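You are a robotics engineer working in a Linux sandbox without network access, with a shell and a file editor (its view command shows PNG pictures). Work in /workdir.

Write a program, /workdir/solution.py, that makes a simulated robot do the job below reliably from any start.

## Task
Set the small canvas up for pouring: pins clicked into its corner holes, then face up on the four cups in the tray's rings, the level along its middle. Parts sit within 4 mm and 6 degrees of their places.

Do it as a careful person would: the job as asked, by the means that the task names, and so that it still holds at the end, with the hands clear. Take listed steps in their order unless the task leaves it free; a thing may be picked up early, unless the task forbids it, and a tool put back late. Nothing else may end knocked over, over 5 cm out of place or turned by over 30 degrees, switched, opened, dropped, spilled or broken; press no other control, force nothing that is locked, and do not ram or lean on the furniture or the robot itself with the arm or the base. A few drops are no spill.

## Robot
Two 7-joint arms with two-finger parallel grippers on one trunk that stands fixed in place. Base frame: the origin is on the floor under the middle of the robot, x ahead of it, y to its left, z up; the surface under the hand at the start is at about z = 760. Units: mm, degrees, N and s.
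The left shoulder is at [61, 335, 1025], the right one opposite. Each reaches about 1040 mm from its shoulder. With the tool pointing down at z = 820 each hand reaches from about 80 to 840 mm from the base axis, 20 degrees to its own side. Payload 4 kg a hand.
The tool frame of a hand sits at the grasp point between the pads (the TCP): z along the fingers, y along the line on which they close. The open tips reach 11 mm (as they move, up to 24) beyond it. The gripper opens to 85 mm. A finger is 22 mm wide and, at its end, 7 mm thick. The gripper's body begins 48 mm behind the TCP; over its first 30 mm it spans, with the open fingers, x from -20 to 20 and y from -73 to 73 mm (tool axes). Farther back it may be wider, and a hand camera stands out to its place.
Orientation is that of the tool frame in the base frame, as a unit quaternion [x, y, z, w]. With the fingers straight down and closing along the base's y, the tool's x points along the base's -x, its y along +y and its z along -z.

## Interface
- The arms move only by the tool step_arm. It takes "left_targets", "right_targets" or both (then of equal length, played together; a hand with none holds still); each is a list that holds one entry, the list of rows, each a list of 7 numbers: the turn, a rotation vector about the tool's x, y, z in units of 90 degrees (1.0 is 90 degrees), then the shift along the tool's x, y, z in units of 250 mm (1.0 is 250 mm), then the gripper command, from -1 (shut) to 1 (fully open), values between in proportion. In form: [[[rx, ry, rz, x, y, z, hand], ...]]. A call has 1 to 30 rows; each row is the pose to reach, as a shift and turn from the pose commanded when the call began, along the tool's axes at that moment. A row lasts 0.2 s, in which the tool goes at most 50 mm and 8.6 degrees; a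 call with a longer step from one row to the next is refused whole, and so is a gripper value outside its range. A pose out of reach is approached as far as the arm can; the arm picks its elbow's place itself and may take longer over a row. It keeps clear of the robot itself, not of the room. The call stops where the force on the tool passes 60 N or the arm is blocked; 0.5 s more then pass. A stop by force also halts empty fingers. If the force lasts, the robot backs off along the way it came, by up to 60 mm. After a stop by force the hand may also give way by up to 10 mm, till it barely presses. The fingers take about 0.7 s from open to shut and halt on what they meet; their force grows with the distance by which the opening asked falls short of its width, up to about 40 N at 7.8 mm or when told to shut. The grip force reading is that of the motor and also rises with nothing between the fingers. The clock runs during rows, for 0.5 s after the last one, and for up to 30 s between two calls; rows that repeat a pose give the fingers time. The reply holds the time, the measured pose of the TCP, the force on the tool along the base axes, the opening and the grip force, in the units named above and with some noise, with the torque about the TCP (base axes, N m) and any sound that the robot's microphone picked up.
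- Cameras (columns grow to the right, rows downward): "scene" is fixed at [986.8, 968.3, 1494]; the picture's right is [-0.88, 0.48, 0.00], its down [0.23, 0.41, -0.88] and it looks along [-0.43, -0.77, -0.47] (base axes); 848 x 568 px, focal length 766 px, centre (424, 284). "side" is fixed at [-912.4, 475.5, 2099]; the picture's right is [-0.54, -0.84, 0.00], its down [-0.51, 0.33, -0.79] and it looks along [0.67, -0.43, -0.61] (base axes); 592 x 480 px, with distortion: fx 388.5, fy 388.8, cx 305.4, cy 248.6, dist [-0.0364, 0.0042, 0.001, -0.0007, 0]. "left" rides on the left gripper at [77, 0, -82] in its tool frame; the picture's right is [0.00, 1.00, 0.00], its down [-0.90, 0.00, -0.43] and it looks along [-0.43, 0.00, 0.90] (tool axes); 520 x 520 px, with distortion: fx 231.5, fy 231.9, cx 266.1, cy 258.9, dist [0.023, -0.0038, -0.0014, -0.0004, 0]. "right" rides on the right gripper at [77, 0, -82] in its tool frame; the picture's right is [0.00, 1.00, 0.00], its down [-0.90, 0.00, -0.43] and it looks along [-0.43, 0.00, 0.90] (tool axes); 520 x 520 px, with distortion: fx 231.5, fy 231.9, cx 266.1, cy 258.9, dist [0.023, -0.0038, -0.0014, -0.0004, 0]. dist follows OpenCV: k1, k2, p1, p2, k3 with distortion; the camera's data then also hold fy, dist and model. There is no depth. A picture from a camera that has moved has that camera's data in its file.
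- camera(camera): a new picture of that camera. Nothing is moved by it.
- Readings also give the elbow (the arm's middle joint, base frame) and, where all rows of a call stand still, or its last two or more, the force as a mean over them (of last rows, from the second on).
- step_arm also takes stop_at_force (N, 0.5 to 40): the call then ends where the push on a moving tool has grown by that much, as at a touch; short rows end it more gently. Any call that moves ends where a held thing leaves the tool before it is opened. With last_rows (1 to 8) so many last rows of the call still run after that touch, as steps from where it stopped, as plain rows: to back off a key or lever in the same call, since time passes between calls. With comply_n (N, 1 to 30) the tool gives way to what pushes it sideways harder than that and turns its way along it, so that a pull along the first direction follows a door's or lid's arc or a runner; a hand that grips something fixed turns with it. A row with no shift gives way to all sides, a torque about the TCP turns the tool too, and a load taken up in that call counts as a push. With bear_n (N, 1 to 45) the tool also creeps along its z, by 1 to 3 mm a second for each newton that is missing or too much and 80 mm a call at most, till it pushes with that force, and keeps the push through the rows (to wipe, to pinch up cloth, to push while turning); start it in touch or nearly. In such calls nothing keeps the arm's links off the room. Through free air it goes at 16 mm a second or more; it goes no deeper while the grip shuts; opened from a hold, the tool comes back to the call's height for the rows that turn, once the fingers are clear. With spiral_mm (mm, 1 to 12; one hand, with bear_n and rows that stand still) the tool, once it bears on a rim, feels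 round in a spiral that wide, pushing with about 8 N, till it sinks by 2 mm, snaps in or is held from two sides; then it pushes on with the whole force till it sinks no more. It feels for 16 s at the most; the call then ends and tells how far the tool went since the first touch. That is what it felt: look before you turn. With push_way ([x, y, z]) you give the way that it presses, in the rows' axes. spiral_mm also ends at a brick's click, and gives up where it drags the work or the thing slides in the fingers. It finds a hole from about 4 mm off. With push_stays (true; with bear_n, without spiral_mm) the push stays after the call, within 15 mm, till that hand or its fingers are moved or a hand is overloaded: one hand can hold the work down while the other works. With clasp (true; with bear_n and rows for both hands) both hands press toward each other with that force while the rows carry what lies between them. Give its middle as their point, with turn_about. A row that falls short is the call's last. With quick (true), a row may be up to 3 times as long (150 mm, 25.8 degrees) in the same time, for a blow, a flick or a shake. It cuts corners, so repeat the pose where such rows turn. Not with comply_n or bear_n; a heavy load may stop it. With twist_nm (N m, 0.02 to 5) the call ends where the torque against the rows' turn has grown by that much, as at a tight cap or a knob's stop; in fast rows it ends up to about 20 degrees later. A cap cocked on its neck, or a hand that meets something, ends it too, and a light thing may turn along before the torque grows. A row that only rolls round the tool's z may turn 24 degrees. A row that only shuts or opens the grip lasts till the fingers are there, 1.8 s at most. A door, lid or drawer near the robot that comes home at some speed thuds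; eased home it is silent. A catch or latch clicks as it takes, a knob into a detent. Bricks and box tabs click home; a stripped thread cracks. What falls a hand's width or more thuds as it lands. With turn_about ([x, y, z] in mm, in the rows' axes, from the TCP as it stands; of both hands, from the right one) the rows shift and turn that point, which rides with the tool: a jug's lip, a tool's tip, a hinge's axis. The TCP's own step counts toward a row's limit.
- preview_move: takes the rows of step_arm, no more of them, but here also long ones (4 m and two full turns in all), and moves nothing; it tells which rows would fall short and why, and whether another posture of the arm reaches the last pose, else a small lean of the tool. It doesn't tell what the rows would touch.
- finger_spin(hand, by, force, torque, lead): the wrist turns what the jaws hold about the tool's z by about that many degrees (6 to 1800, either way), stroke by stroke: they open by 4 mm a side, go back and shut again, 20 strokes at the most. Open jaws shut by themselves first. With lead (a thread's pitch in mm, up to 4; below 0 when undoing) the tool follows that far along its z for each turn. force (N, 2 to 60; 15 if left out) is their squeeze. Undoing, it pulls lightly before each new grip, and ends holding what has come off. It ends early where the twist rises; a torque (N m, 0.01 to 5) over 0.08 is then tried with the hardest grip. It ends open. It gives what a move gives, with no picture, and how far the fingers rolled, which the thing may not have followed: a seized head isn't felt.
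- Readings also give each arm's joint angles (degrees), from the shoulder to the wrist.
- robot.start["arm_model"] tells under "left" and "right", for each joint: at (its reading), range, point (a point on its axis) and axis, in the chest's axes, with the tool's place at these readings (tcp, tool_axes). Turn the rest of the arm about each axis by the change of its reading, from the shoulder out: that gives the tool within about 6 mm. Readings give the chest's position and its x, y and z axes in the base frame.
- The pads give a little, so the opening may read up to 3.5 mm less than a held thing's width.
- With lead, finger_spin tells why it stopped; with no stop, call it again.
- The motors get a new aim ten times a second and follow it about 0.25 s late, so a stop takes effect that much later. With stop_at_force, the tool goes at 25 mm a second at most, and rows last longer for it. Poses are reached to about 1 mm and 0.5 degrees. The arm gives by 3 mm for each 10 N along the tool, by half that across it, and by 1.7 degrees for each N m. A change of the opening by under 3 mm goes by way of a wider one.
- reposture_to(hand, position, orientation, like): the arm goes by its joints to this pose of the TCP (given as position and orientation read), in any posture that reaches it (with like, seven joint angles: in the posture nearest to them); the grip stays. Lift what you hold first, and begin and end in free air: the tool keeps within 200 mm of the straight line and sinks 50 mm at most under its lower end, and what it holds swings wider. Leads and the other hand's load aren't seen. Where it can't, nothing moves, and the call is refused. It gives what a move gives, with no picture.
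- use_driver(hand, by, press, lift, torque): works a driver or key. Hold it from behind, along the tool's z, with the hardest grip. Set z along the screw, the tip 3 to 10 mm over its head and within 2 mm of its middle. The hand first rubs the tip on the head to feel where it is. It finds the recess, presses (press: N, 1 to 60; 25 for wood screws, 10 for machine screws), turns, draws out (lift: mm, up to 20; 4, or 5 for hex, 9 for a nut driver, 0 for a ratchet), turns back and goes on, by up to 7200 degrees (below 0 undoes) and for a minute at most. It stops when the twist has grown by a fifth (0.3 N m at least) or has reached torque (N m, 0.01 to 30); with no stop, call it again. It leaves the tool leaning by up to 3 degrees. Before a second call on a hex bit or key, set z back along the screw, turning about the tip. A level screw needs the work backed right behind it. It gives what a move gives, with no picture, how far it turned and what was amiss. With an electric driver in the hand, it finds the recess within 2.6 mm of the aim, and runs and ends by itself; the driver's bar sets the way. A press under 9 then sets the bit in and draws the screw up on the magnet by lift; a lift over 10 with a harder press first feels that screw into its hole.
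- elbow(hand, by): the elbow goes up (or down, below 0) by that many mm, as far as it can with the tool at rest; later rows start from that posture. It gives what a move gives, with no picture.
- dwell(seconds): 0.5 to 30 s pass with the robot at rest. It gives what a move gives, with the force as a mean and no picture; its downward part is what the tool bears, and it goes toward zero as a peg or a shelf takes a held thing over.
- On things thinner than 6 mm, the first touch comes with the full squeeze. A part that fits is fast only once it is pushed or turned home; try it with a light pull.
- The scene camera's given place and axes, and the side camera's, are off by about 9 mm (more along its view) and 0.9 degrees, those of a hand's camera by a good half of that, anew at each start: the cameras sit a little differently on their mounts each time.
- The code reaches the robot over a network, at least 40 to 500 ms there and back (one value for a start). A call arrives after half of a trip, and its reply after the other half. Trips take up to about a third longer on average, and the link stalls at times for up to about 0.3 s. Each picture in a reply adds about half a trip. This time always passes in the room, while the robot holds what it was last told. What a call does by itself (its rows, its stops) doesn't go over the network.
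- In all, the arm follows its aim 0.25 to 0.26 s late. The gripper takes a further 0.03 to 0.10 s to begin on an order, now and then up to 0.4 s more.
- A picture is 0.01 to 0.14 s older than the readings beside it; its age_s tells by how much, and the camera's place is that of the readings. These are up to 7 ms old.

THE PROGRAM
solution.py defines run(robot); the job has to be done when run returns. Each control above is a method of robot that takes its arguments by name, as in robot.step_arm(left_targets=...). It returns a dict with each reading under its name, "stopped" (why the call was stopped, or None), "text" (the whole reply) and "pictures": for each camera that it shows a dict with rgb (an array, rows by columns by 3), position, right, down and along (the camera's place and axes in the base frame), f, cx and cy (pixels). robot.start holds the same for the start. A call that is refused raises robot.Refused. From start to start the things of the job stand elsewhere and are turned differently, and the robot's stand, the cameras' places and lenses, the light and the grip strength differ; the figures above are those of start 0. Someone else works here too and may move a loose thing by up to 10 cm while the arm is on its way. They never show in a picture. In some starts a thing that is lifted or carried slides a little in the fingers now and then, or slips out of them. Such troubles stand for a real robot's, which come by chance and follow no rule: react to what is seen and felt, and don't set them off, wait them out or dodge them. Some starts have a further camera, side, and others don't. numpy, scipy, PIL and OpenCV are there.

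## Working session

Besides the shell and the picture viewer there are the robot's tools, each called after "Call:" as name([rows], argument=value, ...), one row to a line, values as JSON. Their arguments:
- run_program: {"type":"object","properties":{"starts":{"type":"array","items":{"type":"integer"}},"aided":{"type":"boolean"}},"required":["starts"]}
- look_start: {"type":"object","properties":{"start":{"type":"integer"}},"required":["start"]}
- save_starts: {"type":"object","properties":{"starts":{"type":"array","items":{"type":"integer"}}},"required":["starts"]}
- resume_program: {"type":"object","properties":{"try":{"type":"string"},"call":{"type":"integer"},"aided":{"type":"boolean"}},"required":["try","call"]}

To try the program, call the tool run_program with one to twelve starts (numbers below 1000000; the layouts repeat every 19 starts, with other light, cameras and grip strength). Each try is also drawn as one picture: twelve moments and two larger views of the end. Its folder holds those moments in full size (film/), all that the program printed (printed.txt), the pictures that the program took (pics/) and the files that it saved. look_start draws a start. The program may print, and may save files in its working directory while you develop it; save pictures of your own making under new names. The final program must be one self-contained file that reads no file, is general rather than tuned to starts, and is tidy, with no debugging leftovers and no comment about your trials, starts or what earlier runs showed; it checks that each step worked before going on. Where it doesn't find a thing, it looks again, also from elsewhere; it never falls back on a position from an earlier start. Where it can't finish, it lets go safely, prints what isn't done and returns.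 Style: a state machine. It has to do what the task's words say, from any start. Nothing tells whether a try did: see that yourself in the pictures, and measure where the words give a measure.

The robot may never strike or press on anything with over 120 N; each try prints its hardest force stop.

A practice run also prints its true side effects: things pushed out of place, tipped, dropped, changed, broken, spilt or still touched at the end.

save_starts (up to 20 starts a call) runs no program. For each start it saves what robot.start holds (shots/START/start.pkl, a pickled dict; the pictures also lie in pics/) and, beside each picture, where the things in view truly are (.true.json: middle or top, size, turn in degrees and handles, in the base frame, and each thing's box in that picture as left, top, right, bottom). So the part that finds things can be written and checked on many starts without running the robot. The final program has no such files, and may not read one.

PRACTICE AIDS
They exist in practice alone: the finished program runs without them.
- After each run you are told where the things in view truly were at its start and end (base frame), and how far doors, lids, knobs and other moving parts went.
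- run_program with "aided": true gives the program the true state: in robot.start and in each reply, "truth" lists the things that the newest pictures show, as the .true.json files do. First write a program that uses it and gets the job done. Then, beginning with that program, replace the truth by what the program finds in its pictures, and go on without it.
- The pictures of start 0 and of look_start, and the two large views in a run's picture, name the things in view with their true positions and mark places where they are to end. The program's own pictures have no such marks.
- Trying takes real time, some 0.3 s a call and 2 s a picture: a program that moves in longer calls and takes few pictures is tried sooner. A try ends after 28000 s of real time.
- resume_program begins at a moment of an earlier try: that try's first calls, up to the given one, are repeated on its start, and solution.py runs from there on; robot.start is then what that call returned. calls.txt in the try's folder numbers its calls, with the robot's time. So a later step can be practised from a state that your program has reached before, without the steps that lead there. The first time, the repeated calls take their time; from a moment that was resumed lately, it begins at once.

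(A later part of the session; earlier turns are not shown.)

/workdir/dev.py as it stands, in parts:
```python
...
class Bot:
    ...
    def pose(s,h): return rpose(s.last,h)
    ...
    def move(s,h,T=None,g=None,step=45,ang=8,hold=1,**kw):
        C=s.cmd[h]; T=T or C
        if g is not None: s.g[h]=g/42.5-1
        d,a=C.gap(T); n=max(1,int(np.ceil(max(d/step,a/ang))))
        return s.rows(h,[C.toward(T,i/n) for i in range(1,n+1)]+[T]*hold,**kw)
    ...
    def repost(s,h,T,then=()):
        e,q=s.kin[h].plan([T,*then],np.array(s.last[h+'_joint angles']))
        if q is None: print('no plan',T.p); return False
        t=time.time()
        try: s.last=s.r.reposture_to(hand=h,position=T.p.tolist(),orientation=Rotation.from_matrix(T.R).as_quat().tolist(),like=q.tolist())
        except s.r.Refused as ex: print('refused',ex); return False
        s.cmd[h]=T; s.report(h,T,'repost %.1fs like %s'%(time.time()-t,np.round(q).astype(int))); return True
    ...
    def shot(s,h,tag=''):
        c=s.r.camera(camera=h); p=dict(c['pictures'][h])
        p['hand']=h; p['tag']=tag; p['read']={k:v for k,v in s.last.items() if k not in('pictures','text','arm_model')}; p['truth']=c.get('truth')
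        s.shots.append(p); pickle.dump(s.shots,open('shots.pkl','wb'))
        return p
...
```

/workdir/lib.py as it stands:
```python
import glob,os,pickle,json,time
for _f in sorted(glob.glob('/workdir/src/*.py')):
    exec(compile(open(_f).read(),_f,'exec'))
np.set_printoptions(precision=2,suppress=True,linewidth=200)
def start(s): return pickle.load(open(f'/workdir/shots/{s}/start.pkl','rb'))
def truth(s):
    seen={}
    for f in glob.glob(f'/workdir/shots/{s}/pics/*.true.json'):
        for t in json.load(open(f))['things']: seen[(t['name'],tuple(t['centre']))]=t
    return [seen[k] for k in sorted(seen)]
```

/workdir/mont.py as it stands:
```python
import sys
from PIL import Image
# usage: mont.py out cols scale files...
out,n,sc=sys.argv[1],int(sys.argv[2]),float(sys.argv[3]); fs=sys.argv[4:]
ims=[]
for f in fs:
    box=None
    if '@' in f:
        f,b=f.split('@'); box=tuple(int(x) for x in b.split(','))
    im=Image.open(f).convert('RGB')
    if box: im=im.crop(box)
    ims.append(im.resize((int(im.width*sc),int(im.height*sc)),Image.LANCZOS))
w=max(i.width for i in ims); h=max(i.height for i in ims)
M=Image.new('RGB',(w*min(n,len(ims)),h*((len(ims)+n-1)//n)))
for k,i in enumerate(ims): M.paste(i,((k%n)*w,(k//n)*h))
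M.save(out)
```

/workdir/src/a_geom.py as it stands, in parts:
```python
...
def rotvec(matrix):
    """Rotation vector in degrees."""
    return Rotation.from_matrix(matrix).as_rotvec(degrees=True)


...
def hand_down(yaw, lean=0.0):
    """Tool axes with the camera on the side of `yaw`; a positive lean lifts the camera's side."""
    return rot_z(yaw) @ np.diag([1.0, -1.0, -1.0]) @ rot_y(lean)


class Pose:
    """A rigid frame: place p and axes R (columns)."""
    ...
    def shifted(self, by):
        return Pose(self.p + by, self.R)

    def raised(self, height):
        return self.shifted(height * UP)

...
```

```bash
cd /workdir; tail -n 32 runs/006_start0/calls.txt | cut -c1-160; cat runs/006_start0/printed.txt | cut -c1-220 | tail -n 30; python3 -c "
from lib import *
for t in truth(17):
    if 'cup' in t['name']: print(t)
"
```

```text
24 54.6 s step_arm
25 56.2 s reposture_to
26 58.5 s reposture_to
27 63.1 s reposture_to
28 67.3 s reposture_to
29 68.6 s step_arm
30 69.0 s camera
31 71.0 s step_arm
32 72.7 s step_arm
33 73.0 s camera
34 74.6 s step_arm
35 76.1 s step_arm
36 77.5 s step_arm
37 79.0 s step_arm
38 80.4 s step_arm
39 81.9 s step_arm
40 83.3 s step_arm
41 84.8 s step_arm
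42 86.3 s step_arm
43 87.7 s step_arm
44 89.2 s step_arm
45 90.6 s step_arm
46 92.1 s step_arm
47 93.5 s step_arm
48 95.0 s step_arm
49 96.5 s step_arm
50 97.9 s step_arm
51 99.4 s step_arm
52 99.7 s camera
53 102.9 s step_arm
54 104.3 s step_arm
55 104.6 s camera
ok 0.1 1.2 [  8.  28.  -3. 116. 109. -33. 103.] l t 56.2 p [509.2  76.1 907.5] err [ 0.23 -0.19  0.42] [ 0.01 -0.11  0.05] F [-0.4, -0.3, -0.1] w 16.7 40.0  [  7  28  -4 116 109 -33 102] 
ok 0.3 1.8 [ 10.  31.  -3. 113.  85. -30.  79.] l t 58.5 p [582.4  54.1 929.9] err [0.13 0.36 0.13] [-0.02  0.17 -0.26] F [0.0, 1.0, -0.2] w 16.7 39.9  [ 10  30  -3 113  86 -30  78] 
ok 0.6 3.3 [ 14.  35.  -2. 108.  50. -24.  44.] l t 63.1 p [674.6  58.7 946. ] err [ 0.29 -0.43  0.5 ] [ 0.26 -0.04 -0.05] F [0.2, -0.1, -0.6] w 16.7 39.2  [ 13  35  -3 108  50 -23  45] 
ok 1 3.3 [ 19.  40.   0. 102.   3. -17.  -2.] l t 67.3 p [737.6  92.  918.7] err [-0.44 -0.06 -0.65] [ 0.23  0.06 -0.13] F [-0.4, 0.6, -0.6] w 16.7 40.1  [ 19  40   0 102   4 -17  -3] 
move l t 68.6 p [738.8  93.5 921. ] err [0.33 0.11 1.68] [-0.47 -0.13 -0.11] F [-0.4, 0.4, 0.9] w 16.7 39.6  [ 18  40  -1 102   4 -18  -3] 
move l t 71.0 p [738.2  89.9 830.8] err [-0.27 -3.49  1.48] [-0.47 -0.13 -0.11] F [0.31, 0.11, -0.39] w 16.7 39.9  [ 19  51   1 103   3 -29  -2] 
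move l t 72.7 p [739.4  94.3 822.7] err [0.93 0.91 0.38] [ 0.31 -0.06  0.43] F [0.02, 0.14, -0.16] w 16.7 39.6  [ 20  52   1 103   2 -30  -2] 
move l t 74.6 p [739.9  95.2 820.5] err [ 1.43  1.81 -0.82] [ 0.31 -0.06  0.43] F [-0.15, -0.56, 0.02] w 16.7 40.1  [ 20  52   1 103   2 -30  -2] 
move l t 76.1 p [739.5  95.1 819.6] err [ 1.03  1.71 -0.72] [ 0.31 -0.06  0.43] F [0.02, -0.02, 0.23] w 16.7 39.8  [ 20  52   1 103   2 -30  -2] 
move l t 77.5 p [739.9  95.2 818.8] err [ 1.43  1.81 -0.52] [ 0.26 -0.05  0.28] F [-0.1, -0.46, 0.18] w 16.7 39.3  [ 20  52   1 103   2 -30  -2] 
move l t 79.0 p [739.6  94.9 818.1] err [ 1.13  1.51 -0.22] [ 0.26 -0.05  0.28] F [-0.17, -0.64, 0.99] w 16.7 39.7  [ 20  52   1 103   2 -30  -2] 
move l t 80.4 p [739.8  94.9 817.7] err [1.33 1.51 0.38] [ 0.11 -0.02  0.33] F [-0.47, -1.6, 2.12] w 16.7 39.7  [ 19  52   1 103   2 -30  -2] 
move l t 81.9 p [739.7  95.2 817.4] err [1.23 1.81 1.08] [ 0.07 -0.27  0.33] F [-0.49, -2.64, 3.04] w 16.7 39.8  [ 19  53   1 103   3 -31  -2] 
move l t 83.3 p [739.7  96.8 815.9] err [1.23 3.41 0.58] [ 0.19 -0.19  0.37] F [-0.22, -0.04, 2.88] w 16.7 39.5  [ 20  53   1 103   2 -31  -2] 
move l t 84.8 p [739.8  96.7 814.9] err [1.33 3.31 0.58] [ 0.26 -0.05  0.53] F [-1.89, 0.78, 4.39] w 16.7 40.0  [ 20  53   1 103   2 -31  -2] 
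move l t 86.3 p [739.8  96.7 814.8] err [1.33 3.31 1.48] [ 0.27 -0.31  0.43] F [-1.16, 0.6, 4.57] w 16.7 39.6  [ 20  53   1 103   2 -31  -2] 
move l t 87.7 p [739.9  96.9 813.1] err [1.43 3.51 0.78] [ 0.19 -0.19  0.37] F [-0.86, -0.48, 4.32] w 16.7 39.2  [ 19  53   1 103   2 -31  -2] 
move l t 89.2 p [739.9  96.9 813.1] err [1.43 3.51 1.78] [ 0.19 -0.19  0.37] F [-1.48, -0.22, 4.85] w 16.7 39.8  [ 19  53   1 103   2 -31  -2] 
move l t 90.6 p [739.9  96.9 812.8] err [1.43 3.51 2.48] [ 0.17 -0.29  0.38] F [-1.61, 0.35, 5.57] w 16.7 40.6  [ 20  53   1 103   2 -31  -2] 
move l t 92.1 p [739.9  96.7 812.7] err [1.43 3.31 3.38] [ 0.15 -0.39  0.39] F [-1.86, 0.68, 6.73] w 16.7 40.0  [ 20  53   1 103   2 -31  -2] 
move l t 93.5 p [740.   96.7 812.7] err [1.53 3.31 4.38] [ 0.15 -0.39  0.39] F [-2.36, 0.7, 6.84] w 16.7 39.8  [ 20  53   1 103   2 -31  -2] 
move l t 95.0 p [740.1  96.6 812.3] err [1.63 3.21 4.98] [ 0.14 -0.44  0.37] F [-2.52, 0.73, 8.09] w 16.7 39.7  [ 20  53   1 103   2 -32  -2] 
move l t 96.5 p [740.4  96.6 811.6] err [1.93 3.21 5.28] [ 0.14 -0.44  0.37] F [-3.07, 1.23, 9.31] w 16.7 39.4  [ 20  54   1 103   2 -32  -2] 
move l t 97.9 p [740.4  96.6 811.5] err [1.93 3.21 6.18] [ 0.11 -0.64  0.39] F [-1.84, 0.63, 8.95] w 16.7 40.2  [ 19  54   1 103   2 -32  -2] 
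move l t 99.4 p [740.3  96.7 811.4] err [1.83 3.31 7.08] [ 0.08 -0.8   0.38] F [-2.8, 0.71, 10.81] w 16.7 39.5  [ 19  54   1 103   2 -32  -2] 
move l t 102.9 p [740.4  96.8 811.6] err [1.93 3.41 7.28] [ 0.01 -0.89  0.49] F [-0.03, 0.05, 0.09] w 32.2 0.1  [ 19  54   1 103   2 -32  -2] 
move l t 104.3 p [740.5  95.1 864.1] err [ 2.03  1.71 -0.22] [0.46 0.18 0.48] F [0.4, 0.4, -0.2] w 32.2 0.0  [ 20  47   1 102   2 -24  -2] 
{'name': 'paint cup', 'centre': [760.0, -475.0, 816.0], 'size': [90.0, 90.0, 112.0], 'yaw': -70.0, 'tilt': 0, 'foot_top_z': [760.0, 872.0]}
{'name': 'riser cup', 'centre': [521.0, -162.0, 793.0], 'size': [58.0, 58.0, 51.0], 'yaw': -151.0, 'tilt': 0, 'foot_top_z': [768.0, 819.0], 'box': [-1, 203, 29, 243]}
{'name': 'riser cup', 'centre': [535.0, -308.0, 790.0], 'size': [58.0, 58.0, 51.0], 'yaw': -180.0, 'tilt': 10, 'foot_top_z': [760.0, 820.0]}
{'name': 'riser cup', 'centre': [632.0, -319.0, 785.0], 'size': [58.0, 58.0, 51.0], 'yaw': 167.0, 'tilt': 0, 'foot_top_z': [760.0, 811.0]}
{'name': 'riser cup', 'centre': [703.0, -230.0, 793.0], 'size': [58.0, 58.0, 51.0], 'yaw': -112.0, 'tilt': 0, 'foot_top_z': [768.0, 819.0], 'box': [-1, 304, 34, 343]}
{'name': 'stand cup', 'centre': [837.0, -325.0, 786.0], 'size': [58.0, 56.0, 51.0], 'yaw': -10.0, 'tilt': 180, 'foot_top_z': [760.0, 811.0], 'box': [-1, 354, 20, 372]}
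```

```bash
cd /workdir; cat > solution.py <<'E'
import sys; sys.path.insert(0,'/workdir')
from dev import *
def run(robot):
    b=Bot(robot); h='left'
    rng=np.random.default_rng(1)
    def err(T,tag):
        P=b.pose(h); print(tag,'t',b.last['t'],P.p-T.p,rotvec(P.R@T.R.T))
    for k,(p,yaw,lean) in enumerate([((740,90,900),-20,55),((600,250,900),90,0),((480,100,880),120,-35),((700,300,900),0,55)]):
        T=Pose(p,hand_down(yaw,lean))
        b.repost(h,T.raised(80),[T]); err(T.raised(80),'repost')
        b.move(h,T,hold=1,quiet=True); err(T,'down80')
        for i in range(2):
            b.move(h,T,hold=2,quiet=True); err(T,' hold')
        b.last=robot.dwell(seconds=2); err(T,' dwell')
        T2=T.shifted([0,60,0]); b.move(h,T2,hold=1,quiet=True); err(T2,'side60')
        b.move(h,T2,hold=2,quiet=True); err(T2,' hold')
        b.move(h,T,step=10,hold=2,quiet=True); err(T,'slow back')
        for i in range(3):
            e=b.pose(h).p-T.p
            b.move(h,b.cmd[h].shifted(-0.6*e),hold=2,quiet=True); err(T,' corr')
        T3=T.raised(-20); b.move(h,b.cmd[h].raised(-20),step=5,hold=2,quiet=True); err(T3,'slow down')
        b.last=robot.reposture_to(hand=h,position=T3.p.tolist(),orientation=Rotation.from_matrix(T3.R).as_quat().tolist(),like=b.last['left_joint angles']); err(T3,'repost'); b.cmd[h]=T3
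        T4=T3.raised(-10); b.move(h,T4,step=5,hold=2,quiet=True); err(T4,'down10')
        b.move(h,T4.raised(100),quiet=True)
E
```

```text
(no output)
```

Call:
run_program(starts=[0])

```text
start 0: the program ran to its end; ended at 118 s after 60 calls; force stops 0; side effects: none; picture: runs/007_start0/film.png
truly, at the start (base frame, mm): drip tray middle [589.0, -98.0, 776.0], turned 84.0 degrees; riser cup middle [622.0, -312.0, 793.0], turned -63.0 degrees; riser cup middle [584.0, -428.0, 793.0], turned 99.0 degrees; riser cup middle [797.0, -166.0, 793.0], turned -78.0 degrees; riser cup middle [784.0, -298.0, 793.0], turned -71.0 degrees; small canvas middle [695.0, 173.0, 777.0], turned -90.0 degrees; pocket level middle [490.0, -362.0, 783.0], turned 114.0 degrees; giant push pin middle [477.0, 84.0, 777.0], turned -164.0 degrees; giant push pin middle [490.0, 131.0, 777.0], turned 60.0 degrees; giant push pin middle [568.0, 254.0, 777.0], turned 70.0 degrees; giant push pin middle [491.0, 247.0, 777.0], turned -179.0 degrees; cork block middle [535.0, 160.0, 776.0], turned -90.0 degrees; blue work board middle [635.0, -100.0, 764.0], turned -90.0 degrees
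truly, at the end (base frame, mm): drip tray middle [589.0, -98.0, 776.0], turned 84.0 degrees; riser cup middle [622.0, -312.0, 793.0], turned -63.0 degrees; riser cup middle [584.0, -428.0, 793.0], turned 99.0 degrees; riser cup middle [797.0, -166.0, 793.0], turned -78.0 degrees; riser cup middle [784.0, -298.0, 793.0], turned -71.0 degrees; small canvas middle [695.0, 173.0, 777.0], turned -90.0 degrees; pocket level middle [490.0, -362.0, 783.0], turned 114.0 degrees; giant push pin middle [477.0, 84.0, 777.0], turned -164.0 degrees; giant push pin middle [490.0, 131.0, 777.0], turned 60.0 degrees; giant push pin middle [568.0, 254.0, 777.0], turned 70.0 degrees; giant push pin middle [491.0, 247.0, 777.0], turned -179.0 degrees; stand cup middle [888.0, 323.0, 786.0], turned -80.0 degrees; cork block middle [535.0, 160.0, 776.0], turned -90.0 degrees; pour stand leaflet middle [629.0, 576.0, 893.0], turned -58.0 degrees; teal paint bottle middle [924.0, -8.0, 870.0], turned -91.0 degrees; blue work board middle [635.0, -100.0, 764.0], turned -90.0 degrees
, 0.2] w 85.3 0.0  [  9  35   2  70  -1  75 -98] 
repost t 37.5 [-0.8 -0.2  0.1] [ 0.16 -0.32  0.  ]
down80 t 39.0 [ 1.4 -1.9 -1.5] [ 0.08 -0.08  0.  ]
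 hold t 40.5 [ 1.4 -1.8 -1.4] [ 0.08 -0.08  0.  ]
 hold t 41.9 [ 1.4 -1.8 -1.5] [ 0.08 -0.08  0.  ]
 dwell t 44.7 [ 1.4 -1.8 -1.4] [ 0.08 -0.08  0.  ]
side60 t 46.2 [ 0.3 -2.1 -1.9] [-0.   -0.16  0.  ]
 hold t 47.6 [ 0.3 -2.  -2. ] [ 0.08 -0.08  0.  ]
slow back t 50.1 [-0.9 -0.3  1.6] [ 0.08 -0.08  0.  ]
 corr t 51.5 [ 0.1 -0.8 -0.8] [ 0.08 -0.08  0.  ]
 corr t 53.0 [0.3 0.4 0.8] [ 0.08 -0.08  0.  ]
 corr t 54.5 [-0.4 -0.5  0.7] [ 0.08 -0.08  0.  ]
slow down t 56.5 [ 0.5 -0.3 -0.5] [ 0.08 -0.08  0.  ]
repost t 57.6 [-0.3  0.1 -0.3] [ 0.08 -0.08  0.  ]
down10 t 59.2 [ 1.1 -0.8 -0.2] [ 0.08 -0.08  0.  ]
repost 1.8s like [ 13  15   0 118 -52  32 -91] l t 64.5 p [480.1 100.3 960.2] err [0.1 0.3 0.2] [ 0.14 -0.28  0.09] F [1.1, -0.7, 0.2] w 85.3 0.2  [ 12  15  -2 118 -52  32 -91] 
repost t 64.5 [0.1 0.3 0.2] [ 0.14 -0.28  0.09]
down80 t 66.0 [-0.9  1.7 -0.4] [ 0.13 -0.15 -0.05]
 hold t 67.5 [-0.8  1.5 -0.2] [ 0.13 -0.15 -0.05]
 hold t 69.0 [-0.8  1.5 -0.3] [ 0.13 -0.15 -0.05]
 dwell t 71.8 [-0.8  1.5 -0.3] [ 0.13 -0.15 -0.05]
side60 t 73.3 [0.7 2.4 0.3] [ 0.11 -0.18 -0.11]
 hold t 74.7 [0.8 2.1 0.4] [ 0.13 -0.15 -0.05]
slow back t 77.2 [-1.3  0.  -1. ] [ 0.11 -0.18 -0.11]
 corr t 78.6 [0.7 0.5 0.4] [ 0.13 -0.15 -0.05]
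 corr t 80.1 [0.5 0.5 0.3] [ 0.13 -0.15 -0.05]
 corr t 81.5 [-0.2 -0.4  0.3] [ 0.13 -0.15 -0.05]
slow down t 83.6 [ 0.  -1.2 -0.1] [ 0.11 -0.18 -0.11]
repost t 84.7 [ 0.6 -0.4  0. ] [ 0.13 -0.15 -0.05]
down10 t 86.3 [ 0.5 -0.3 -0.2] [ 0.13 -0.15 -0.05]
repost 3.1s like [  4  27   0 114 -13 -16  10] l t 94.3 p [700.1 299.9 979.8] err [ 0.1 -0.1 -0.2] [-0.05  0.08  0.1 ] F [0.3, 0.2, 0.1] w 85.3 0.1  [  4  27   0 114 -13 -16  10] 
repost t 94.3 [ 0.1 -0.1 -0.2] [-0.05  0.08  0.1 ]
down80 t 95.8 [-1.6 -1.3 -0.6] [0.   0.08 0.  ]
 hold t 97.2 [-1.4 -1.1 -0.1] [0.   0.08 0.  ]
 hold t 98.7 [-1.5 -1.1 -0.1] [0.   0.08 0.  ]
 dwell t 101.5 [-1.5 -1.1 -0.1] [0.   0.08 0.  ]
side60 t 103.0 [-3.  -0.6 -1.5] [-0.05  0.08  0.1 ]
 hold t 104.5 [-3.  -0.7 -1.3] [0.   0.08 0.  ]
slow back t 106.9 [-0.8 -1.8 -1. ] [0.   0.08 0.  ]
 corr t 108.3 [ 0.2 -0.2  0.2] [0.   0.08 0.  ]
 corr t 109.8 [ 0.1 -0.2  0.1] [0.   0.08 0.  ]
 corr t 111.3 [-0.3  1.6  0.9] [0.   0.08 0.  ]
slow down t 113.3 [0.4 2.2 0. ] [0.   0.08 0.  ]
repost t 114.4 [-0.5  0.3  0.5] [0.   0.08 0.  ]
down10 t 116.1 [0.  0.2 0. ] [0.   0.08 0.  ]
```

```bash
cd /workdir; cat > solution.py <<'E'
import sys; sys.path.insert(0,'/workdir')
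from dev import *
def run(robot):
    b=Bot(robot); h='left'
    def err(tag):
        P=b.pose(h); T=b.cmd[h]; print(tag,P.p-T.p,rotvec(P.R@T.R.T),b.last['left_joint angles'])
    T=Pose((740,90,880),hand_down(-20,55))
    b.repost(h,T); err('repost')
    for size in (0.2,0.2,2,2):
      for d in ([1,0,0],[1,0,0],[-1,0,0],[-1,0,0],[0,1,0],[0,1,0],[0,-1,0],[0,-1,0],[0,0,-1],[0,0,-1],[0,0,1],[0,0,1]):
        b.move(h,b.cmd[h].shifted(size*np.array(d)),hold=1,quiet=True); err(f'{size} {d}')
E
```

```text
(no output)
```

Call:
run_program(starts=[0], aided=true)

```text
start 0: the program ran to its end; ended at 68 s after 49 calls; force stops 0; side effects: none; picture: runs/008_start0/film.png
truly, at the start (base frame, mm): drip tray middle [589.0, -98.0, 776.0], turned 84.0 degrees; riser cup middle [622.0, -312.0, 793.0], turned -63.0 degrees; riser cup middle [584.0, -428.0, 793.0], turned 99.0 degrees; riser cup middle [797.0, -166.0, 793.0], turned -78.0 degrees; riser cup middle [784.0, -298.0, 793.0], turned -71.0 degrees; small canvas middle [695.0, 173.0, 777.0], turned -90.0 degrees; pocket level middle [490.0, -362.0, 783.0], turned 114.0 degrees; giant push pin middle [477.0, 84.0, 777.0], turned -164.0 degrees; giant push pin middle [490.0, 131.0, 777.0], turned 60.0 degrees; giant push pin middle [568.0, 254.0, 777.0], turned 70.0 degrees; giant push pin middle [491.0, 247.0, 777.0], turned -179.0 degrees; cork block middle [535.0, 160.0, 776.0], turned -90.0 degrees; blue work board middle [635.0, -100.0, 764.0], turned -90.0 degrees
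truly, at the end (base frame, mm): drip tray middle [589.0, -98.0, 776.0], turned 84.0 degrees; riser cup middle [622.0, -312.0, 793.0], turned -63.0 degrees; riser cup middle [584.0, -428.0, 793.0], turned 99.0 degrees; riser cup middle [797.0, -166.0, 793.0], turned -78.0 degrees; riser cup middle [784.0, -298.0, 793.0], turned -71.0 degrees; small canvas middle [695.0, 173.0, 777.0], turned -90.0 degrees; pocket level middle [490.0, -362.0, 783.0], turned 114.0 degrees; giant push pin middle [477.0, 84.0, 777.0], turned -164.0 degrees; giant push pin middle [490.0, 131.0, 777.0], turned 60.0 degrees; giant push pin middle [568.0, 254.0, 777.0], turned 70.0 degrees; giant push pin middle [491.0, 247.0, 777.0], turned -179.0 degrees; teal paint bottle middle [924.0, -8.0, 870.0], turned -91.0 degrees; gold paint bottle middle [923.0, -53.0, 870.0], turned -91.0 degrees; cork block middle [535.0, 160.0, 776.0], turned -90.0 degrees; blue work board middle [635.0, -100.0, 764.0], turned -90.0 degrees; cream paint bottle middle [924.0, -97.0, 870.0], turned -91.0 degrees
 [0, 0, -1] [-0.5 -0.2  1.2] [-0.04 -0.05 -0.15] [18.3, 45.0, -1.1, 102.3, 1.0, -22.4, 0.3]
0.2 [0, 0, 1] [ 0.5 -0.7 -0.2] [-0.04 -0.05 -0.15] [18.3, 45.2, -1.1, 102.2, 1.0, -22.4, 0.3]
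0.2 [0, 0, 1] [ 0.5 -0.7 -0.2] [-0.04 -0.05 -0.15] [18.3, 45.2, -1.1, 102.2, 1.0, -22.4, 0.3]
2 [1, 0, 0] [-0.2  0.  -0.3] [-0.04 -0.05 -0.15] [18.1, 45.3, -1.2, 101.9, 1.1, -22.3, 0.3]
2 [1, 0, 0] [ 0.6 -0.4  0. ] [-0.04 -0.05 -0.15] [18.0, 45.5, -1.2, 101.4, 1.2, -21.9, 0.2]
2 [-1, 0, 0] [ 0.6 -1.1  0.6] [-0.04 -0.05 -0.15] [18.2, 45.3, -1.1, 101.7, 1.1, -22.0, 0.3]
2 [-1, 0, 0] [-0.2 -0.8  0.5] [-0.04 -0.05 -0.15] [18.4, 45.1, -1.1, 102.2, 1.0, -22.4, 0.3]
2 [0, 1, 0] [ 0.4 -0.3  0.3] [-0.01 -0.16  0.01] [17.9, 45.1, -1.3, 102.4, 1.3, -22.5, 0.2]
2 [0, 1, 0] [-0.2 -0.8 -0.4] [-0.01 -0.16  0.01] [17.7, 45.1, -1.4, 102.5, 1.5, -22.7, 0.2]
2 [0, -1, 0] [ 0.  -0.4 -0.6] [-0.04 -0.05 -0.15] [17.9, 45.2, -1.3, 102.4, 1.3, -22.6, 0.3]
2 [0, -1, 0] [ 0.7  0.3 -0.8] [-0.04 -0.05 -0.15] [18.1, 45.2, -1.2, 102.2, 1.1, -22.5, 0.3]
2 [0, 0, -1] [ 0.  -0.7 -0.9] [-0.04 -0.05 -0.15] [18.3, 45.5, -1.1, 102.3, 1.0, -22.8, 0.3]
2 [0, 0, -1] [-0.4 -1.6 -0.7] [-0.04 -0.05 -0.15] [18.5, 45.7, -1.0, 102.3, 0.8, -23.1, 0.3]
2 [0, 0, 1] [-0.5 -1.6 -0.6] [-0.04 -0.05 -0.15] [18.5, 45.4, -1.0, 102.3, 0.8, -22.8, 0.3]
2 [0, 0, 1] [ 0.  -0.5 -0.9] [-0.04 -0.05 -0.15] [18.3, 45.2, -1.1, 102.3, 1.0, -22.6, 0.3]
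2 [1, 0, 0] [-0.1 -0.5 -1. ] [-0.04 -0.05 -0.15] [18.2, 45.4, -1.1, 101.8, 1.1, -22.3, 0.3]
2 [1, 0, 0] [ 0.1 -0.1 -0.2] [-0.04 -0.05 -0.15] [18.0, 45.5, -1.2, 101.4, 1.2, -22.0, 0.3]
2 [-1, 0, 0] [-0.3 -0.1 -0.6] [-0.04 -0.05 -0.15] [18.1, 45.3, -1.2, 101.9, 1.1, -22.3, 0.3]
2 [-1, 0, 0] [-0.8  0.  -0.7] [-0.04 -0.05 -0.15] [18.3, 45.2, -1.1, 102.5, 1.0, -22.7, 0.3]
2 [0, 1, 0] [-0.8  0.3 -1. ] [-0.04 -0.05 -0.15] [17.8, 45.1, -1.3, 102.6, 1.3, -22.8, 0.3]
2 [0, 1, 0] [-0.1 -0.5 -0.9] [-0.01 -0.16  0.01] [17.6, 45.1, -1.4, 102.5, 1.5, -22.7, 0.2]
2 [0, -1, 0] [ 0.1 -0.1  0.1] [-0.04 -0.05 -0.15] [17.8, 45.1, -1.3, 102.4, 1.3, -22.5, 0.3]
2 [0, -1, 0] [ 0.4  0.1 -0.1] [-0.04 -0.05 -0.15] [18.1, 45.1, -1.2, 102.2, 1.1, -22.4, 0.3]
2 [0, 0, -1] [-0.3  0.8  0. ] [-0.04 -0.05 -0.15] [18.1, 45.3, -1.2, 102.4, 1.1, -22.8, 0.3]
2 [0, 0, -1] [-0.4  0.   0.2] [-0.04 -0.05 -0.15] [18.2, 45.6, -1.1, 102.4, 1.0, -23.0, 0.3]
2 [0, 0, 1] [-0.2  0.3  0.1] [-0.04 -0.05 -0.15] [18.1, 45.3, -1.2, 102.4, 1.1, -22.7, 0.3]
2 [0, 0, 1] [-0.9 -0.6  0.6] [-0.04 -0.05 -0.15] [18.3, 45.0, -1.1, 102.4, 0.9, -22.5, 0.3]
```

```bash
cd /workdir; cat runs/008_start0/printed.txt | cut -c1-140
```

```text
repost 3.9s like [ 19  45   0 102   2 -22  -1] l t 8.1 p [739.6  89.9 880.1] err [-0.4 -0.1  0.1] [-0.01 -0.16  0.01] F [0.2, -0.3, 0.1] w 8
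repost [-0.4 -0.1  0.1] [-0.01 -0.16  0.01] [18.2, 45.1, -1.1, 102.3, 1.1, -22.4, 0.2]
0.2 [1, 0, 0] [-0.6  0.   0.1] [-0.04 -0.05 -0.15] [18.2, 45.1, -1.1, 102.3, 1.1, -22.5, 0.3]
0.2 [1, 0, 0] [0.8 0.5 0.1] [-0.04 -0.05 -0.15] [18.0, 45.2, -1.2, 102.1, 1.2, -22.3, 0.2]
0.2 [-1, 0, 0] [0.1 0.9 0. ] [-0.04 -0.05 -0.15] [18.0, 45.1, -1.2, 102.3, 1.2, -22.5, 0.2]
0.2 [-1, 0, 0] [0.3 0.9 0. ] [-0.04 -0.05 -0.15] [18.0, 45.1, -1.2, 102.3, 1.2, -22.5, 0.2]
0.2 [0, 1, 0] [0.3 0.7 0. ] [-0.04 -0.05 -0.15] [18.0, 45.1, -1.2, 102.3, 1.2, -22.5, 0.2]
0.2 [0, 1, 0] [0.3 0.5 0. ] [-0.04 -0.05 -0.15] [18.0, 45.1, -1.2, 102.3, 1.2, -22.5, 0.2]
0.2 [0, -1, 0] [-0.6  1.3  0.1] [-0.04 -0.05 -0.15] [18.0, 45.0, -1.2, 102.5, 1.3, -22.6, 0.2]
0.2 [0, -1, 0] [ 0.2  0.9 -0.1] [-0.04 -0.05 -0.15] [18.0, 45.1, -1.2, 102.3, 1.2, -22.5, 0.2]
0.2 [0, 0, -1] [0.2 0.9 0.2] [-0.04 -0.05 -0.15] [18.0, 45.1, -1.2, 102.3, 1.2, -22.5, 0.2]
0.2 [0, 0, -1] [ 0.   1.  -0.7] [-0.04 -0.05 -0.15] [18.0, 45.2, -1.2, 102.3, 1.2, -22.6, 0.2]
0.2 [0, 0, 1] [-0.3 -0.1 -0.7] [-0.04 -0.05 -0.15] [18.2, 45.2, -1.1, 102.4, 1.1, -22.6, 0.3]
0.2 [0, 0, 1] [0.3 0.9 0.1] [-0.04 -0.05 -0.15] [18.0, 45.1, -1.2, 102.3, 1.2, -22.5, 0.2]
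0.2 [1, 0, 0] [ 0.2 -0.6 -0.1] [-0.04 -0.05 -0.15] [18.3, 45.2, -1.1, 102.1, 1.0, -22.4, 0.3]
0.2 [1, 0, 0] [0.6 0.6 0.2] [-0.04 -0.05 -0.15] [18.1, 45.2, -1.2, 102.1, 1.2, -22.4, 0.2]
0.2 [-1, 0, 0] [0.7 0.4 0. ] [-0.04 -0.05 -0.15] [18.1, 45.2, -1.2, 102.1, 1.2, -22.4, 0.2]
0.2 [-1, 0, 0] [ 0.6 -0.7 -0.2] [-0.04 -0.05 -0.15] [18.3, 45.2, -1.1, 102.2, 1.0, -22.4, 0.3]
0.2 [0, 1, 0] [ 0.7 -0.9 -0.1] [-0.04 -0.05 -0.15] [18.3, 45.2, -1.1, 102.1, 1.0, -22.4, 0.3]
0.2 [0, 1, 0] [-0.4 -0.3  1. ] [-0.04 -0.05 -0.15] [18.2, 45.0, -1.1, 102.3, 1.0, -22.4, 0.3]
0.2 [0, -1, 0] [ 0.4 -0.9 -0.3] [-0.04 -0.05 -0.15] [18.3, 45.2, -1.1, 102.2, 1.0, -22.4, 0.3]
0.2 [0, -1, 0] [ 0.5 -0.6  1.1] [-0.04 -0.05 -0.15] [18.3, 45.0, -1.1, 102.1, 1.0, -22.3, 0.3]
0.2 [0, 0, -1] [-0.5 -0.2  1. ] [-0.04 -0.05 -0.15] [18.3, 45.0, -1.1, 102.4, 1.0, -22.4, 0.3]
0.2 [0, 0, -1] [-0.5 -0.2  1.2] [-0.04 -0.05 -0.15] [18.3, 45.0, -1.1, 102.3, 1.0, -22.4, 0.3]
0.2 [0, 0, 1] [ 0.5 -0.7 -0.2] [-0.04 -0.05 -0.15] [18.3, 45.2, -1.1, 102.2, 1.0, -22.4, 0.3]
0.2 [0, 0, 1] [ 0.5 -0.7 -0.2] [-0.04 -0.05 -0.15] [18.3, 45.2, -1.1, 102.2, 1.0, -22.4, 0.3]
2 [1, 0, 0] [-0.2  0.  -0.3] [-0.04 -0.05 -0.15] [18.1, 45.3, -1.2, 101.9, 1.1, -22.3, 0.3]
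2 [1, 0, 0] [ 0.6 -0.4  0. ] [-0.04 -0.05 -0.15] [18.0, 45.5, -1.2, 101.4, 1.2, -21.9, 0.2]
2 [-1, 0, 0] [ 0.6 -1.1  0.6] [-0.04 -0.05 -0.15] [18.2, 45.3, -1.1, 101.7, 1.1, -22.0, 0.3]
2 [-1, 0, 0] [-0.2 -0.8  0.5] [-0.04 -0.05 -0.15] [18.4, 45.1, -1.1, 102.2, 1.0, -22.4, 0.3]
2 [0, 1, 0] [ 0.4 -0.3  0.3] [-0.01 -0.16  0.01] [17.9, 45.1, -1.3, 102.4, 1.3, -22.5, 0.2]
2 [0, 1, 0] [-0.2 -0.8 -0.4] [-0.01 -0.16  0.01] [17.7, 45.1, -1.4, 102.5, 1.5, -22.7, 0.2]
2 [0, -1, 0] [ 0.  -0.4 -0.6] [-0.04 -0.05 -0.15] [17.9, 45.2, -1.3, 102.4, 1.3, -22.6, 0.3]
2 [0, -1, 0] [ 0.7  0.3 -0.8] [-0.04 -0.05 -0.15] [18.1, 45.2, -1.2, 102.2, 1.1, -22.5, 0.3]
2 [0, 0, -1] [ 0.  -0.7 -0.9] [-0.04 -0.05 -0.15] [18.3, 45.5, -1.1, 102.3, 1.0, -22.8, 0.3]
2 [0, 0, -1] [-0.4 -1.6 -0.7] [-0.04 -0.05 -0.15] [18.5, 45.7, -1.0, 102.3, 0.8, -23.1, 0.3]
2 [0, 0, 1] [-0.5 -1.6 -0.6] [-0.04 -0.05 -0.15] [18.5, 45.4, -1.0, 102.3, 0.8, -22.8, 0.3]
2 [0, 0, 1] [ 0.  -0.5 -0.9] [-0.04 -0.05 -0.15] [18.3, 45.2, -1.1, 102.3, 1.0, -22.6, 0.3]
2 [1, 0, 0] [-0.1 -0.5 -1. ] [-0.04 -0.05 -0.15] [18.2, 45.4, -1.1, 101.8, 1.1, -22.3, 0.3]
2 [1, 0, 0] [ 0.1 -0.1 -0.2] [-0.04 -0.05 -0.15] [18.0, 45.5, -1.2, 101.4, 1.2, -22.0, 0.3]
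2 [-1, 0, 0] [-0.3 -0.1 -0.6] [-0.04 -0.05 -0.15] [18.1, 45.3, -1.2, 101.9, 1.1, -22.3, 0.3]
2 [-1, 0, 0] [-0.8  0.  -0.7] [-0.04 -0.05 -0.15] [18.3, 45.2, -1.1, 102.5, 1.0, -22.7, 0.3]
2 [0, 1, 0] [-0.8  0.3 -1. ] [-0.04 -0.05 -0.15] [17.8, 45.1, -1.3, 102.6, 1.3, -22.8, 0.3]
2 [0, 1, 0] [-0.1 -0.5 -0.9] [-0.01 -0.16  0.01] [17.6, 45.1, -1.4, 102.5, 1.5, -22.7, 0.2]
2 [0, -1, 0] [ 0.1 -0.1  0.1] [-0.04 -0.05 -0.15] [17.8, 45.1, -1.3, 102.4, 1.3, -22.5, 0.3]
2 [0, -1, 0] [ 0.4  0.1 -0.1] [-0.04 -0.05 -0.15] [18.1, 45.1, -1.2, 102.2, 1.1, -22.4, 0.3]
2 [0, 0, -1] [-0.3  0.8  0. ] [-0.04 -0.05 -0.15] [18.1, 45.3, -1.2, 102.4, 1.1, -22.8, 0.3]
2 [0, 0, -1] [-0.4  0.   0.2] [-0.04 -0.05 -0.15] [18.2, 45.6, -1.1, 102.4, 1.0, -23.0, 0.3]
2 [0, 0, 1] [-0.2  0.3  0.1] [-0.04 -0.05 -0.15] [18.1, 45.3, -1.2, 102.4, 1.1, -22.7, 0.3]
2 [0, 0, 1] [-0.9 -0.6  0.6] [-0.04 -0.05 -0.15] [18.3, 45.0, -1.1, 102.4, 0.9, -22.5, 0.3]
```

```bash
cd /workdir; cat > solution.py <<'E'
import sys; sys.path.insert(0,'/workdir')
from dev import *
def run(robot):
    b=Bot(robot); h='left'; b.g[h]=-1
    known=set(b.last)
    for k in range(12):
        b.move(h,b.cmd[h].raised(-2.5),hold=2,quiet=True)
        print(b.pose(h).p,b.last.get('left_mean force'),b.last['left_gripper_width'],{k:v for k,v in b.last.items() if k not in known})
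        if np.linalg.norm(b.last['left_ft_force'])>42: break
    b.shot(h); b.shot('scene')
    b.move(h,g=32,hold=4,quiet=True); b.move(h,b.cmd[h].raised(80),quiet=True); b.shot(h)
E
```

```text
(no output)
```

Call:
resume_program(try="runs/006_start0", call=51, aided=true)

```text
start 0: the program ran to its end; ended at 121 s after 16 calls; force stops 0; side effects: none; picture: runs/009_start0/film.png
truly, at the start (base frame, mm): drip tray middle [589.0, -98.0, 776.0], turned 84.0 degrees; riser cup middle [622.0, -312.0, 793.0], turned -63.0 degrees; riser cup middle [584.0, -428.0, 793.0], turned 99.0 degrees; riser cup middle [797.0, -166.0, 793.0], turned -78.0 degrees; riser cup middle [784.0, -298.0, 793.0], turned -71.0 degrees; small canvas middle [695.0, 173.0, 777.0], turned -90.0 degrees; pocket level middle [490.0, -362.0, 783.0], turned 114.0 degrees; giant push pin middle [477.0, 84.0, 777.0], turned -164.0 degrees; giant push pin middle [490.0, 131.0, 777.0], turned 60.0 degrees; giant push pin middle [568.0, 254.0, 777.0], turned 70.0 degrees; giant push pin middle [491.0, 247.0, 777.0], turned -179.0 degrees; cork block middle [535.0, 160.0, 776.0], turned -90.0 degrees; blue work board middle [635.0, -100.0, 764.0], turned -90.0 degrees
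truly, at the end (base frame, mm): drip tray middle [589.0, -98.0, 776.0], turned 84.0 degrees; riser cup middle [622.0, -312.0, 793.0], turned -63.0 degrees; riser cup middle [584.0, -428.0, 793.0], turned 99.0 degrees; riser cup middle [797.0, -166.0, 793.0], turned -78.0 degrees; riser cup middle [784.0, -298.0, 793.0], turned -71.0 degrees; small canvas middle [696.0, 176.0, 777.0], turned -89.0 degrees; pocket level middle [490.0, -362.0, 783.0], turned 114.0 degrees; giant push pin middle [757.0, 91.0, 795.0], turned 67.0 degrees; giant push pin middle [490.0, 130.0, 777.0], turned 60.0 degrees; giant push pin middle [568.0, 253.0, 777.0], turned 70.0 degrees; giant push pin middle [491.0, 247.0, 777.0], turned -179.0 degrees; teal paint bottle middle [924.0, -8.0, 870.0], turned -91.0 degrees; gold paint bottle middle [923.0, -53.0, 870.0], turned -91.0 degrees; cork block middle [535.0, 160.0, 776.0], turned -90.0 degrees; blue work board middle [635.0, -100.0, 764.0], turned -90.0 degrees; cream paint bottle middle [924.0, -97.0, 870.0], turned -91.0 degrees
[740.8  96.2 810.8] [-3.5, -0.64, 12.12] 16.7 {}
[741.3  96.1 808.6] [-4.24, 0.67, 12.65] 16.7 {}
[741.3  96.2 808.5] [-4.01, 0.09, 14.08] 16.7 {}
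[741.2  96.2 808.5] [-6.57, 0.72, 18.13] 16.7 {}
[741.2  96.2 808.4] [-7.98, 0.88, 20.35] 16.7 {}
[741.2  96.2 808.3] [-9.73, 1.68, 23.98] 16.7 {}
[741.2  96.2 808.3] [-11.25, 2.43, 26.28] 16.7 {}
[741.1  96.3 808.2] [-10.3, 2.55, 28.03] 16.7 {}
[741.1  96.3 808.1] [-13.14, 3.7, 33.01] 16.7 {}
[741.1  96.3 808.1] [-13.7, 4.57, 34.85] 16.7 {}
[740.9  96.3 808. ] [-15.97, 5.03, 38.62] 16.7 {}
```

```bash
cd /workdir; tail -n 6 runs/009_start0/calls.txt; ls runs/009_start0/pics; cat > solution.py <<'E'
import sys; sys.path.insert(0,'/workdir')
from dev import *
def run(robot):
    b=Bot(robot); h='left'
    known=set(b.last)|{'left_mean force','right_mean force'}
    R=b.cmd[h].R
    T=Pose(np.array([757,91,814.])-R@np.array([-11,0,23.9]),R)
    b.move(h,T.raised(15),g=0,hold=4,quiet=True)
    e=b.pose(h).p-T.raised(15).p; b.move(h,b.cmd[h].shifted(-e).raised(-12),hold=2,quiet=True)
    for k in range(14):
        b.move(h,b.cmd[h].raised(-2.5),hold=2,quiet=True)
        print(b.pose(h).p-T.p,b.last.get('left_mean force'),{k:v for k,v in b.last.items() if k not in known})
        if np.linalg.norm(b.last['left_ft_force'])>42: break
    b.move(h,b.cmd[h].raised(80),quiet=True); b.shot(h)
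E
```

```text
62 114.2 s step_arm
63 114.5 s camera
64 115.1 s camera
65 118.6 s step_arm
66 120.2 s step_arm
67 120.5 s camera
083_left.json
083_left.png
084_scene.json
084_scene.png
087_left.json
087_left.png
```

Call:
resume_program(try="runs/009_start0", call=66, aided=true)

```text
start 0: the program ran to its end; ended at 146 s after 18 calls; force stops 0; side effects: none; picture: runs/010_start0/film.png
truly, at the start (base frame, mm): drip tray middle [589.0, -98.0, 776.0], turned 84.0 degrees; riser cup middle [622.0, -312.0, 793.0], turned -63.0 degrees; riser cup middle [584.0, -428.0, 793.0], turned 99.0 degrees; riser cup middle [797.0, -166.0, 793.0], turned -78.0 degrees; riser cup middle [784.0, -298.0, 793.0], turned -71.0 degrees; small canvas middle [695.0, 173.0, 777.0], turned -90.0 degrees; pocket level middle [490.0, -362.0, 783.0], turned 114.0 degrees; giant push pin middle [477.0, 84.0, 777.0], turned -164.0 degrees; giant push pin middle [490.0, 131.0, 777.0], turned 60.0 degrees; giant push pin middle [568.0, 254.0, 777.0], turned 70.0 degrees; giant push pin middle [491.0, 247.0, 777.0], turned -179.0 degrees; cork block middle [535.0, 160.0, 776.0], turned -90.0 degrees; blue work board middle [635.0, -100.0, 764.0], turned -90.0 degrees
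truly, at the end (base frame, mm): drip tray middle [589.0, -98.0, 776.0], turned 84.0 degrees; riser cup middle [622.0, -312.0, 793.0], turned -63.0 degrees; riser cup middle [584.0, -428.0, 793.0], turned 99.0 degrees; riser cup middle [797.0, -166.0, 793.0], turned -78.0 degrees; riser cup middle [784.0, -298.0, 793.0], turned -71.0 degrees; small canvas middle [698.0, 175.0, 777.0], turned -89.0 degrees; pocket level middle [490.0, -362.0, 783.0], turned 114.0 degrees; giant push pin middle [759.0, 90.0, 793.0], turned 67.0 degrees; giant push pin middle [490.0, 130.0, 777.0], turned 60.0 degrees; giant push pin middle [568.0, 253.0, 777.0], turned 70.0 degrees; giant push pin middle [491.0, 247.0, 777.0], turned -179.0 degrees; teal paint bottle middle [924.0, -8.0, 870.0], turned -91.0 degrees; gold paint bottle middle [923.0, -53.0, 870.0], turned -91.0 degrees; cork block middle [535.0, 160.0, 776.0], turned -90.0 degrees; blue work board middle [635.0, -100.0, 764.0], turned -90.0 degrees; cream paint bottle middle [924.0, -97.0, 870.0], turned -91.0 degrees
[-0.46  0.73 -0.13] [-0.53, -0.28, -0.37] {}
[-0.96  0.93 -0.23] [0.15, -0.41, 2.49] {}
[-0.16  0.93 -0.43] [-0.03, -0.43, 4.88] {}
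[-0.06  0.83 -0.53] [0.07, 0.04, 6.77] {}
[ 0.34  0.53 -0.63] [-0.44, 0.06, 8.28] {}
[ 0.84  0.53 -1.83] [-1.02, 0.06, 10.01] {'heard': 'snap'}
[ 1.04  0.63 -2.13] [-0.99, 0.37, 11.94] {}
[ 1.64  0.33 -2.33] [-2.03, 0.02, 13.92] {}
[ 1.74  0.43 -2.43] [-1.59, 0.16, 15.02] {}
[ 2.14  0.33 -2.63] [-2.87, 0.75, 18.33] {}
[ 2.64  0.23 -2.73] [-3.72, 0.81, 20.33] {}
[ 3.34  0.03 -2.83] [-5.18, 1.33, 22.48] {}
[ 3.74 -0.17 -3.03] [-5.01, 2.43, 25.81] {}
[ 3.74 -0.07 -3.23] [-4.91, 2.0, 27.42] {}
```

```bash
cd /workdir; cat > t10.py <<'E'
from lib import *
D={}
for s in range(19):
    T=truth(s); b=[t for t in T if 'board' in t['name']][0]['centre']
    for t in T: D.setdefault(t['name'],[]).append((s,t['size'],t['foot_top_z'],int(t['centre'][0]-b[0]),int(t['centre'][1]-b[1]),t['yaw']))
for k,v in D.items():
    if k.split()[-1] in('pin','level','tray','board','block') or k in('riser cup','small canvas'): continue
    print(k,len(v),v[0][1:3],[(x[0],)+x[3:] for x in v[:8]])
E
python3 t10.py; python3 mont.py v/a.png 3 0.6 shots/{3,12,17,18,5,2}/pics/000_scene.png
```

```text
cream paint bottle 6 ([44.0, 43.0, 122.0], [848.0, 892.0]) [(1, 289, 3, -91.0), (2, 289, 3, -91.0), (3, 289, 3, -91.0), (10, 299, -14, -91.0), (13, 289, 3, -91.0), (15, 289, 3, -91.0)]
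gold paint bottle 7 ([44.0, 43.0, 122.0], [848.0, 892.0]) [(1, 288, 47, -91.0), (2, 288, 47, -91.0), (3, 288, 47, -91.0), (10, 298, 31, -91.0), (12, 288, 47, -91.0), (13, 288, 48, -91.0), (15, 288, 47, -91.0)]
teal paint bottle 8 ([44.0, 43.0, 122.0], [848.0, 892.0]) [(1, 289, 92, -91.0), (2, 289, 92, -91.0), (3, 289, 92, -91.0), (10, 299, 75, -91.0), (12, 289, 92, -91.0), (13, 289, 92, -91.0), (15, 289, 92, -91.0), (17, 293, 99, -91.0)]
paint cup 2 ([90.0, 90.0, 112.0], [760.0, 872.0]) [(12, 175, -575, -70.0), (17, 179, -568, -70.0)]
stand cup 1 ([58.0, 56.0, 51.0], [760.0, 811.0]) [(17, 256, -418, -10.0)]
```

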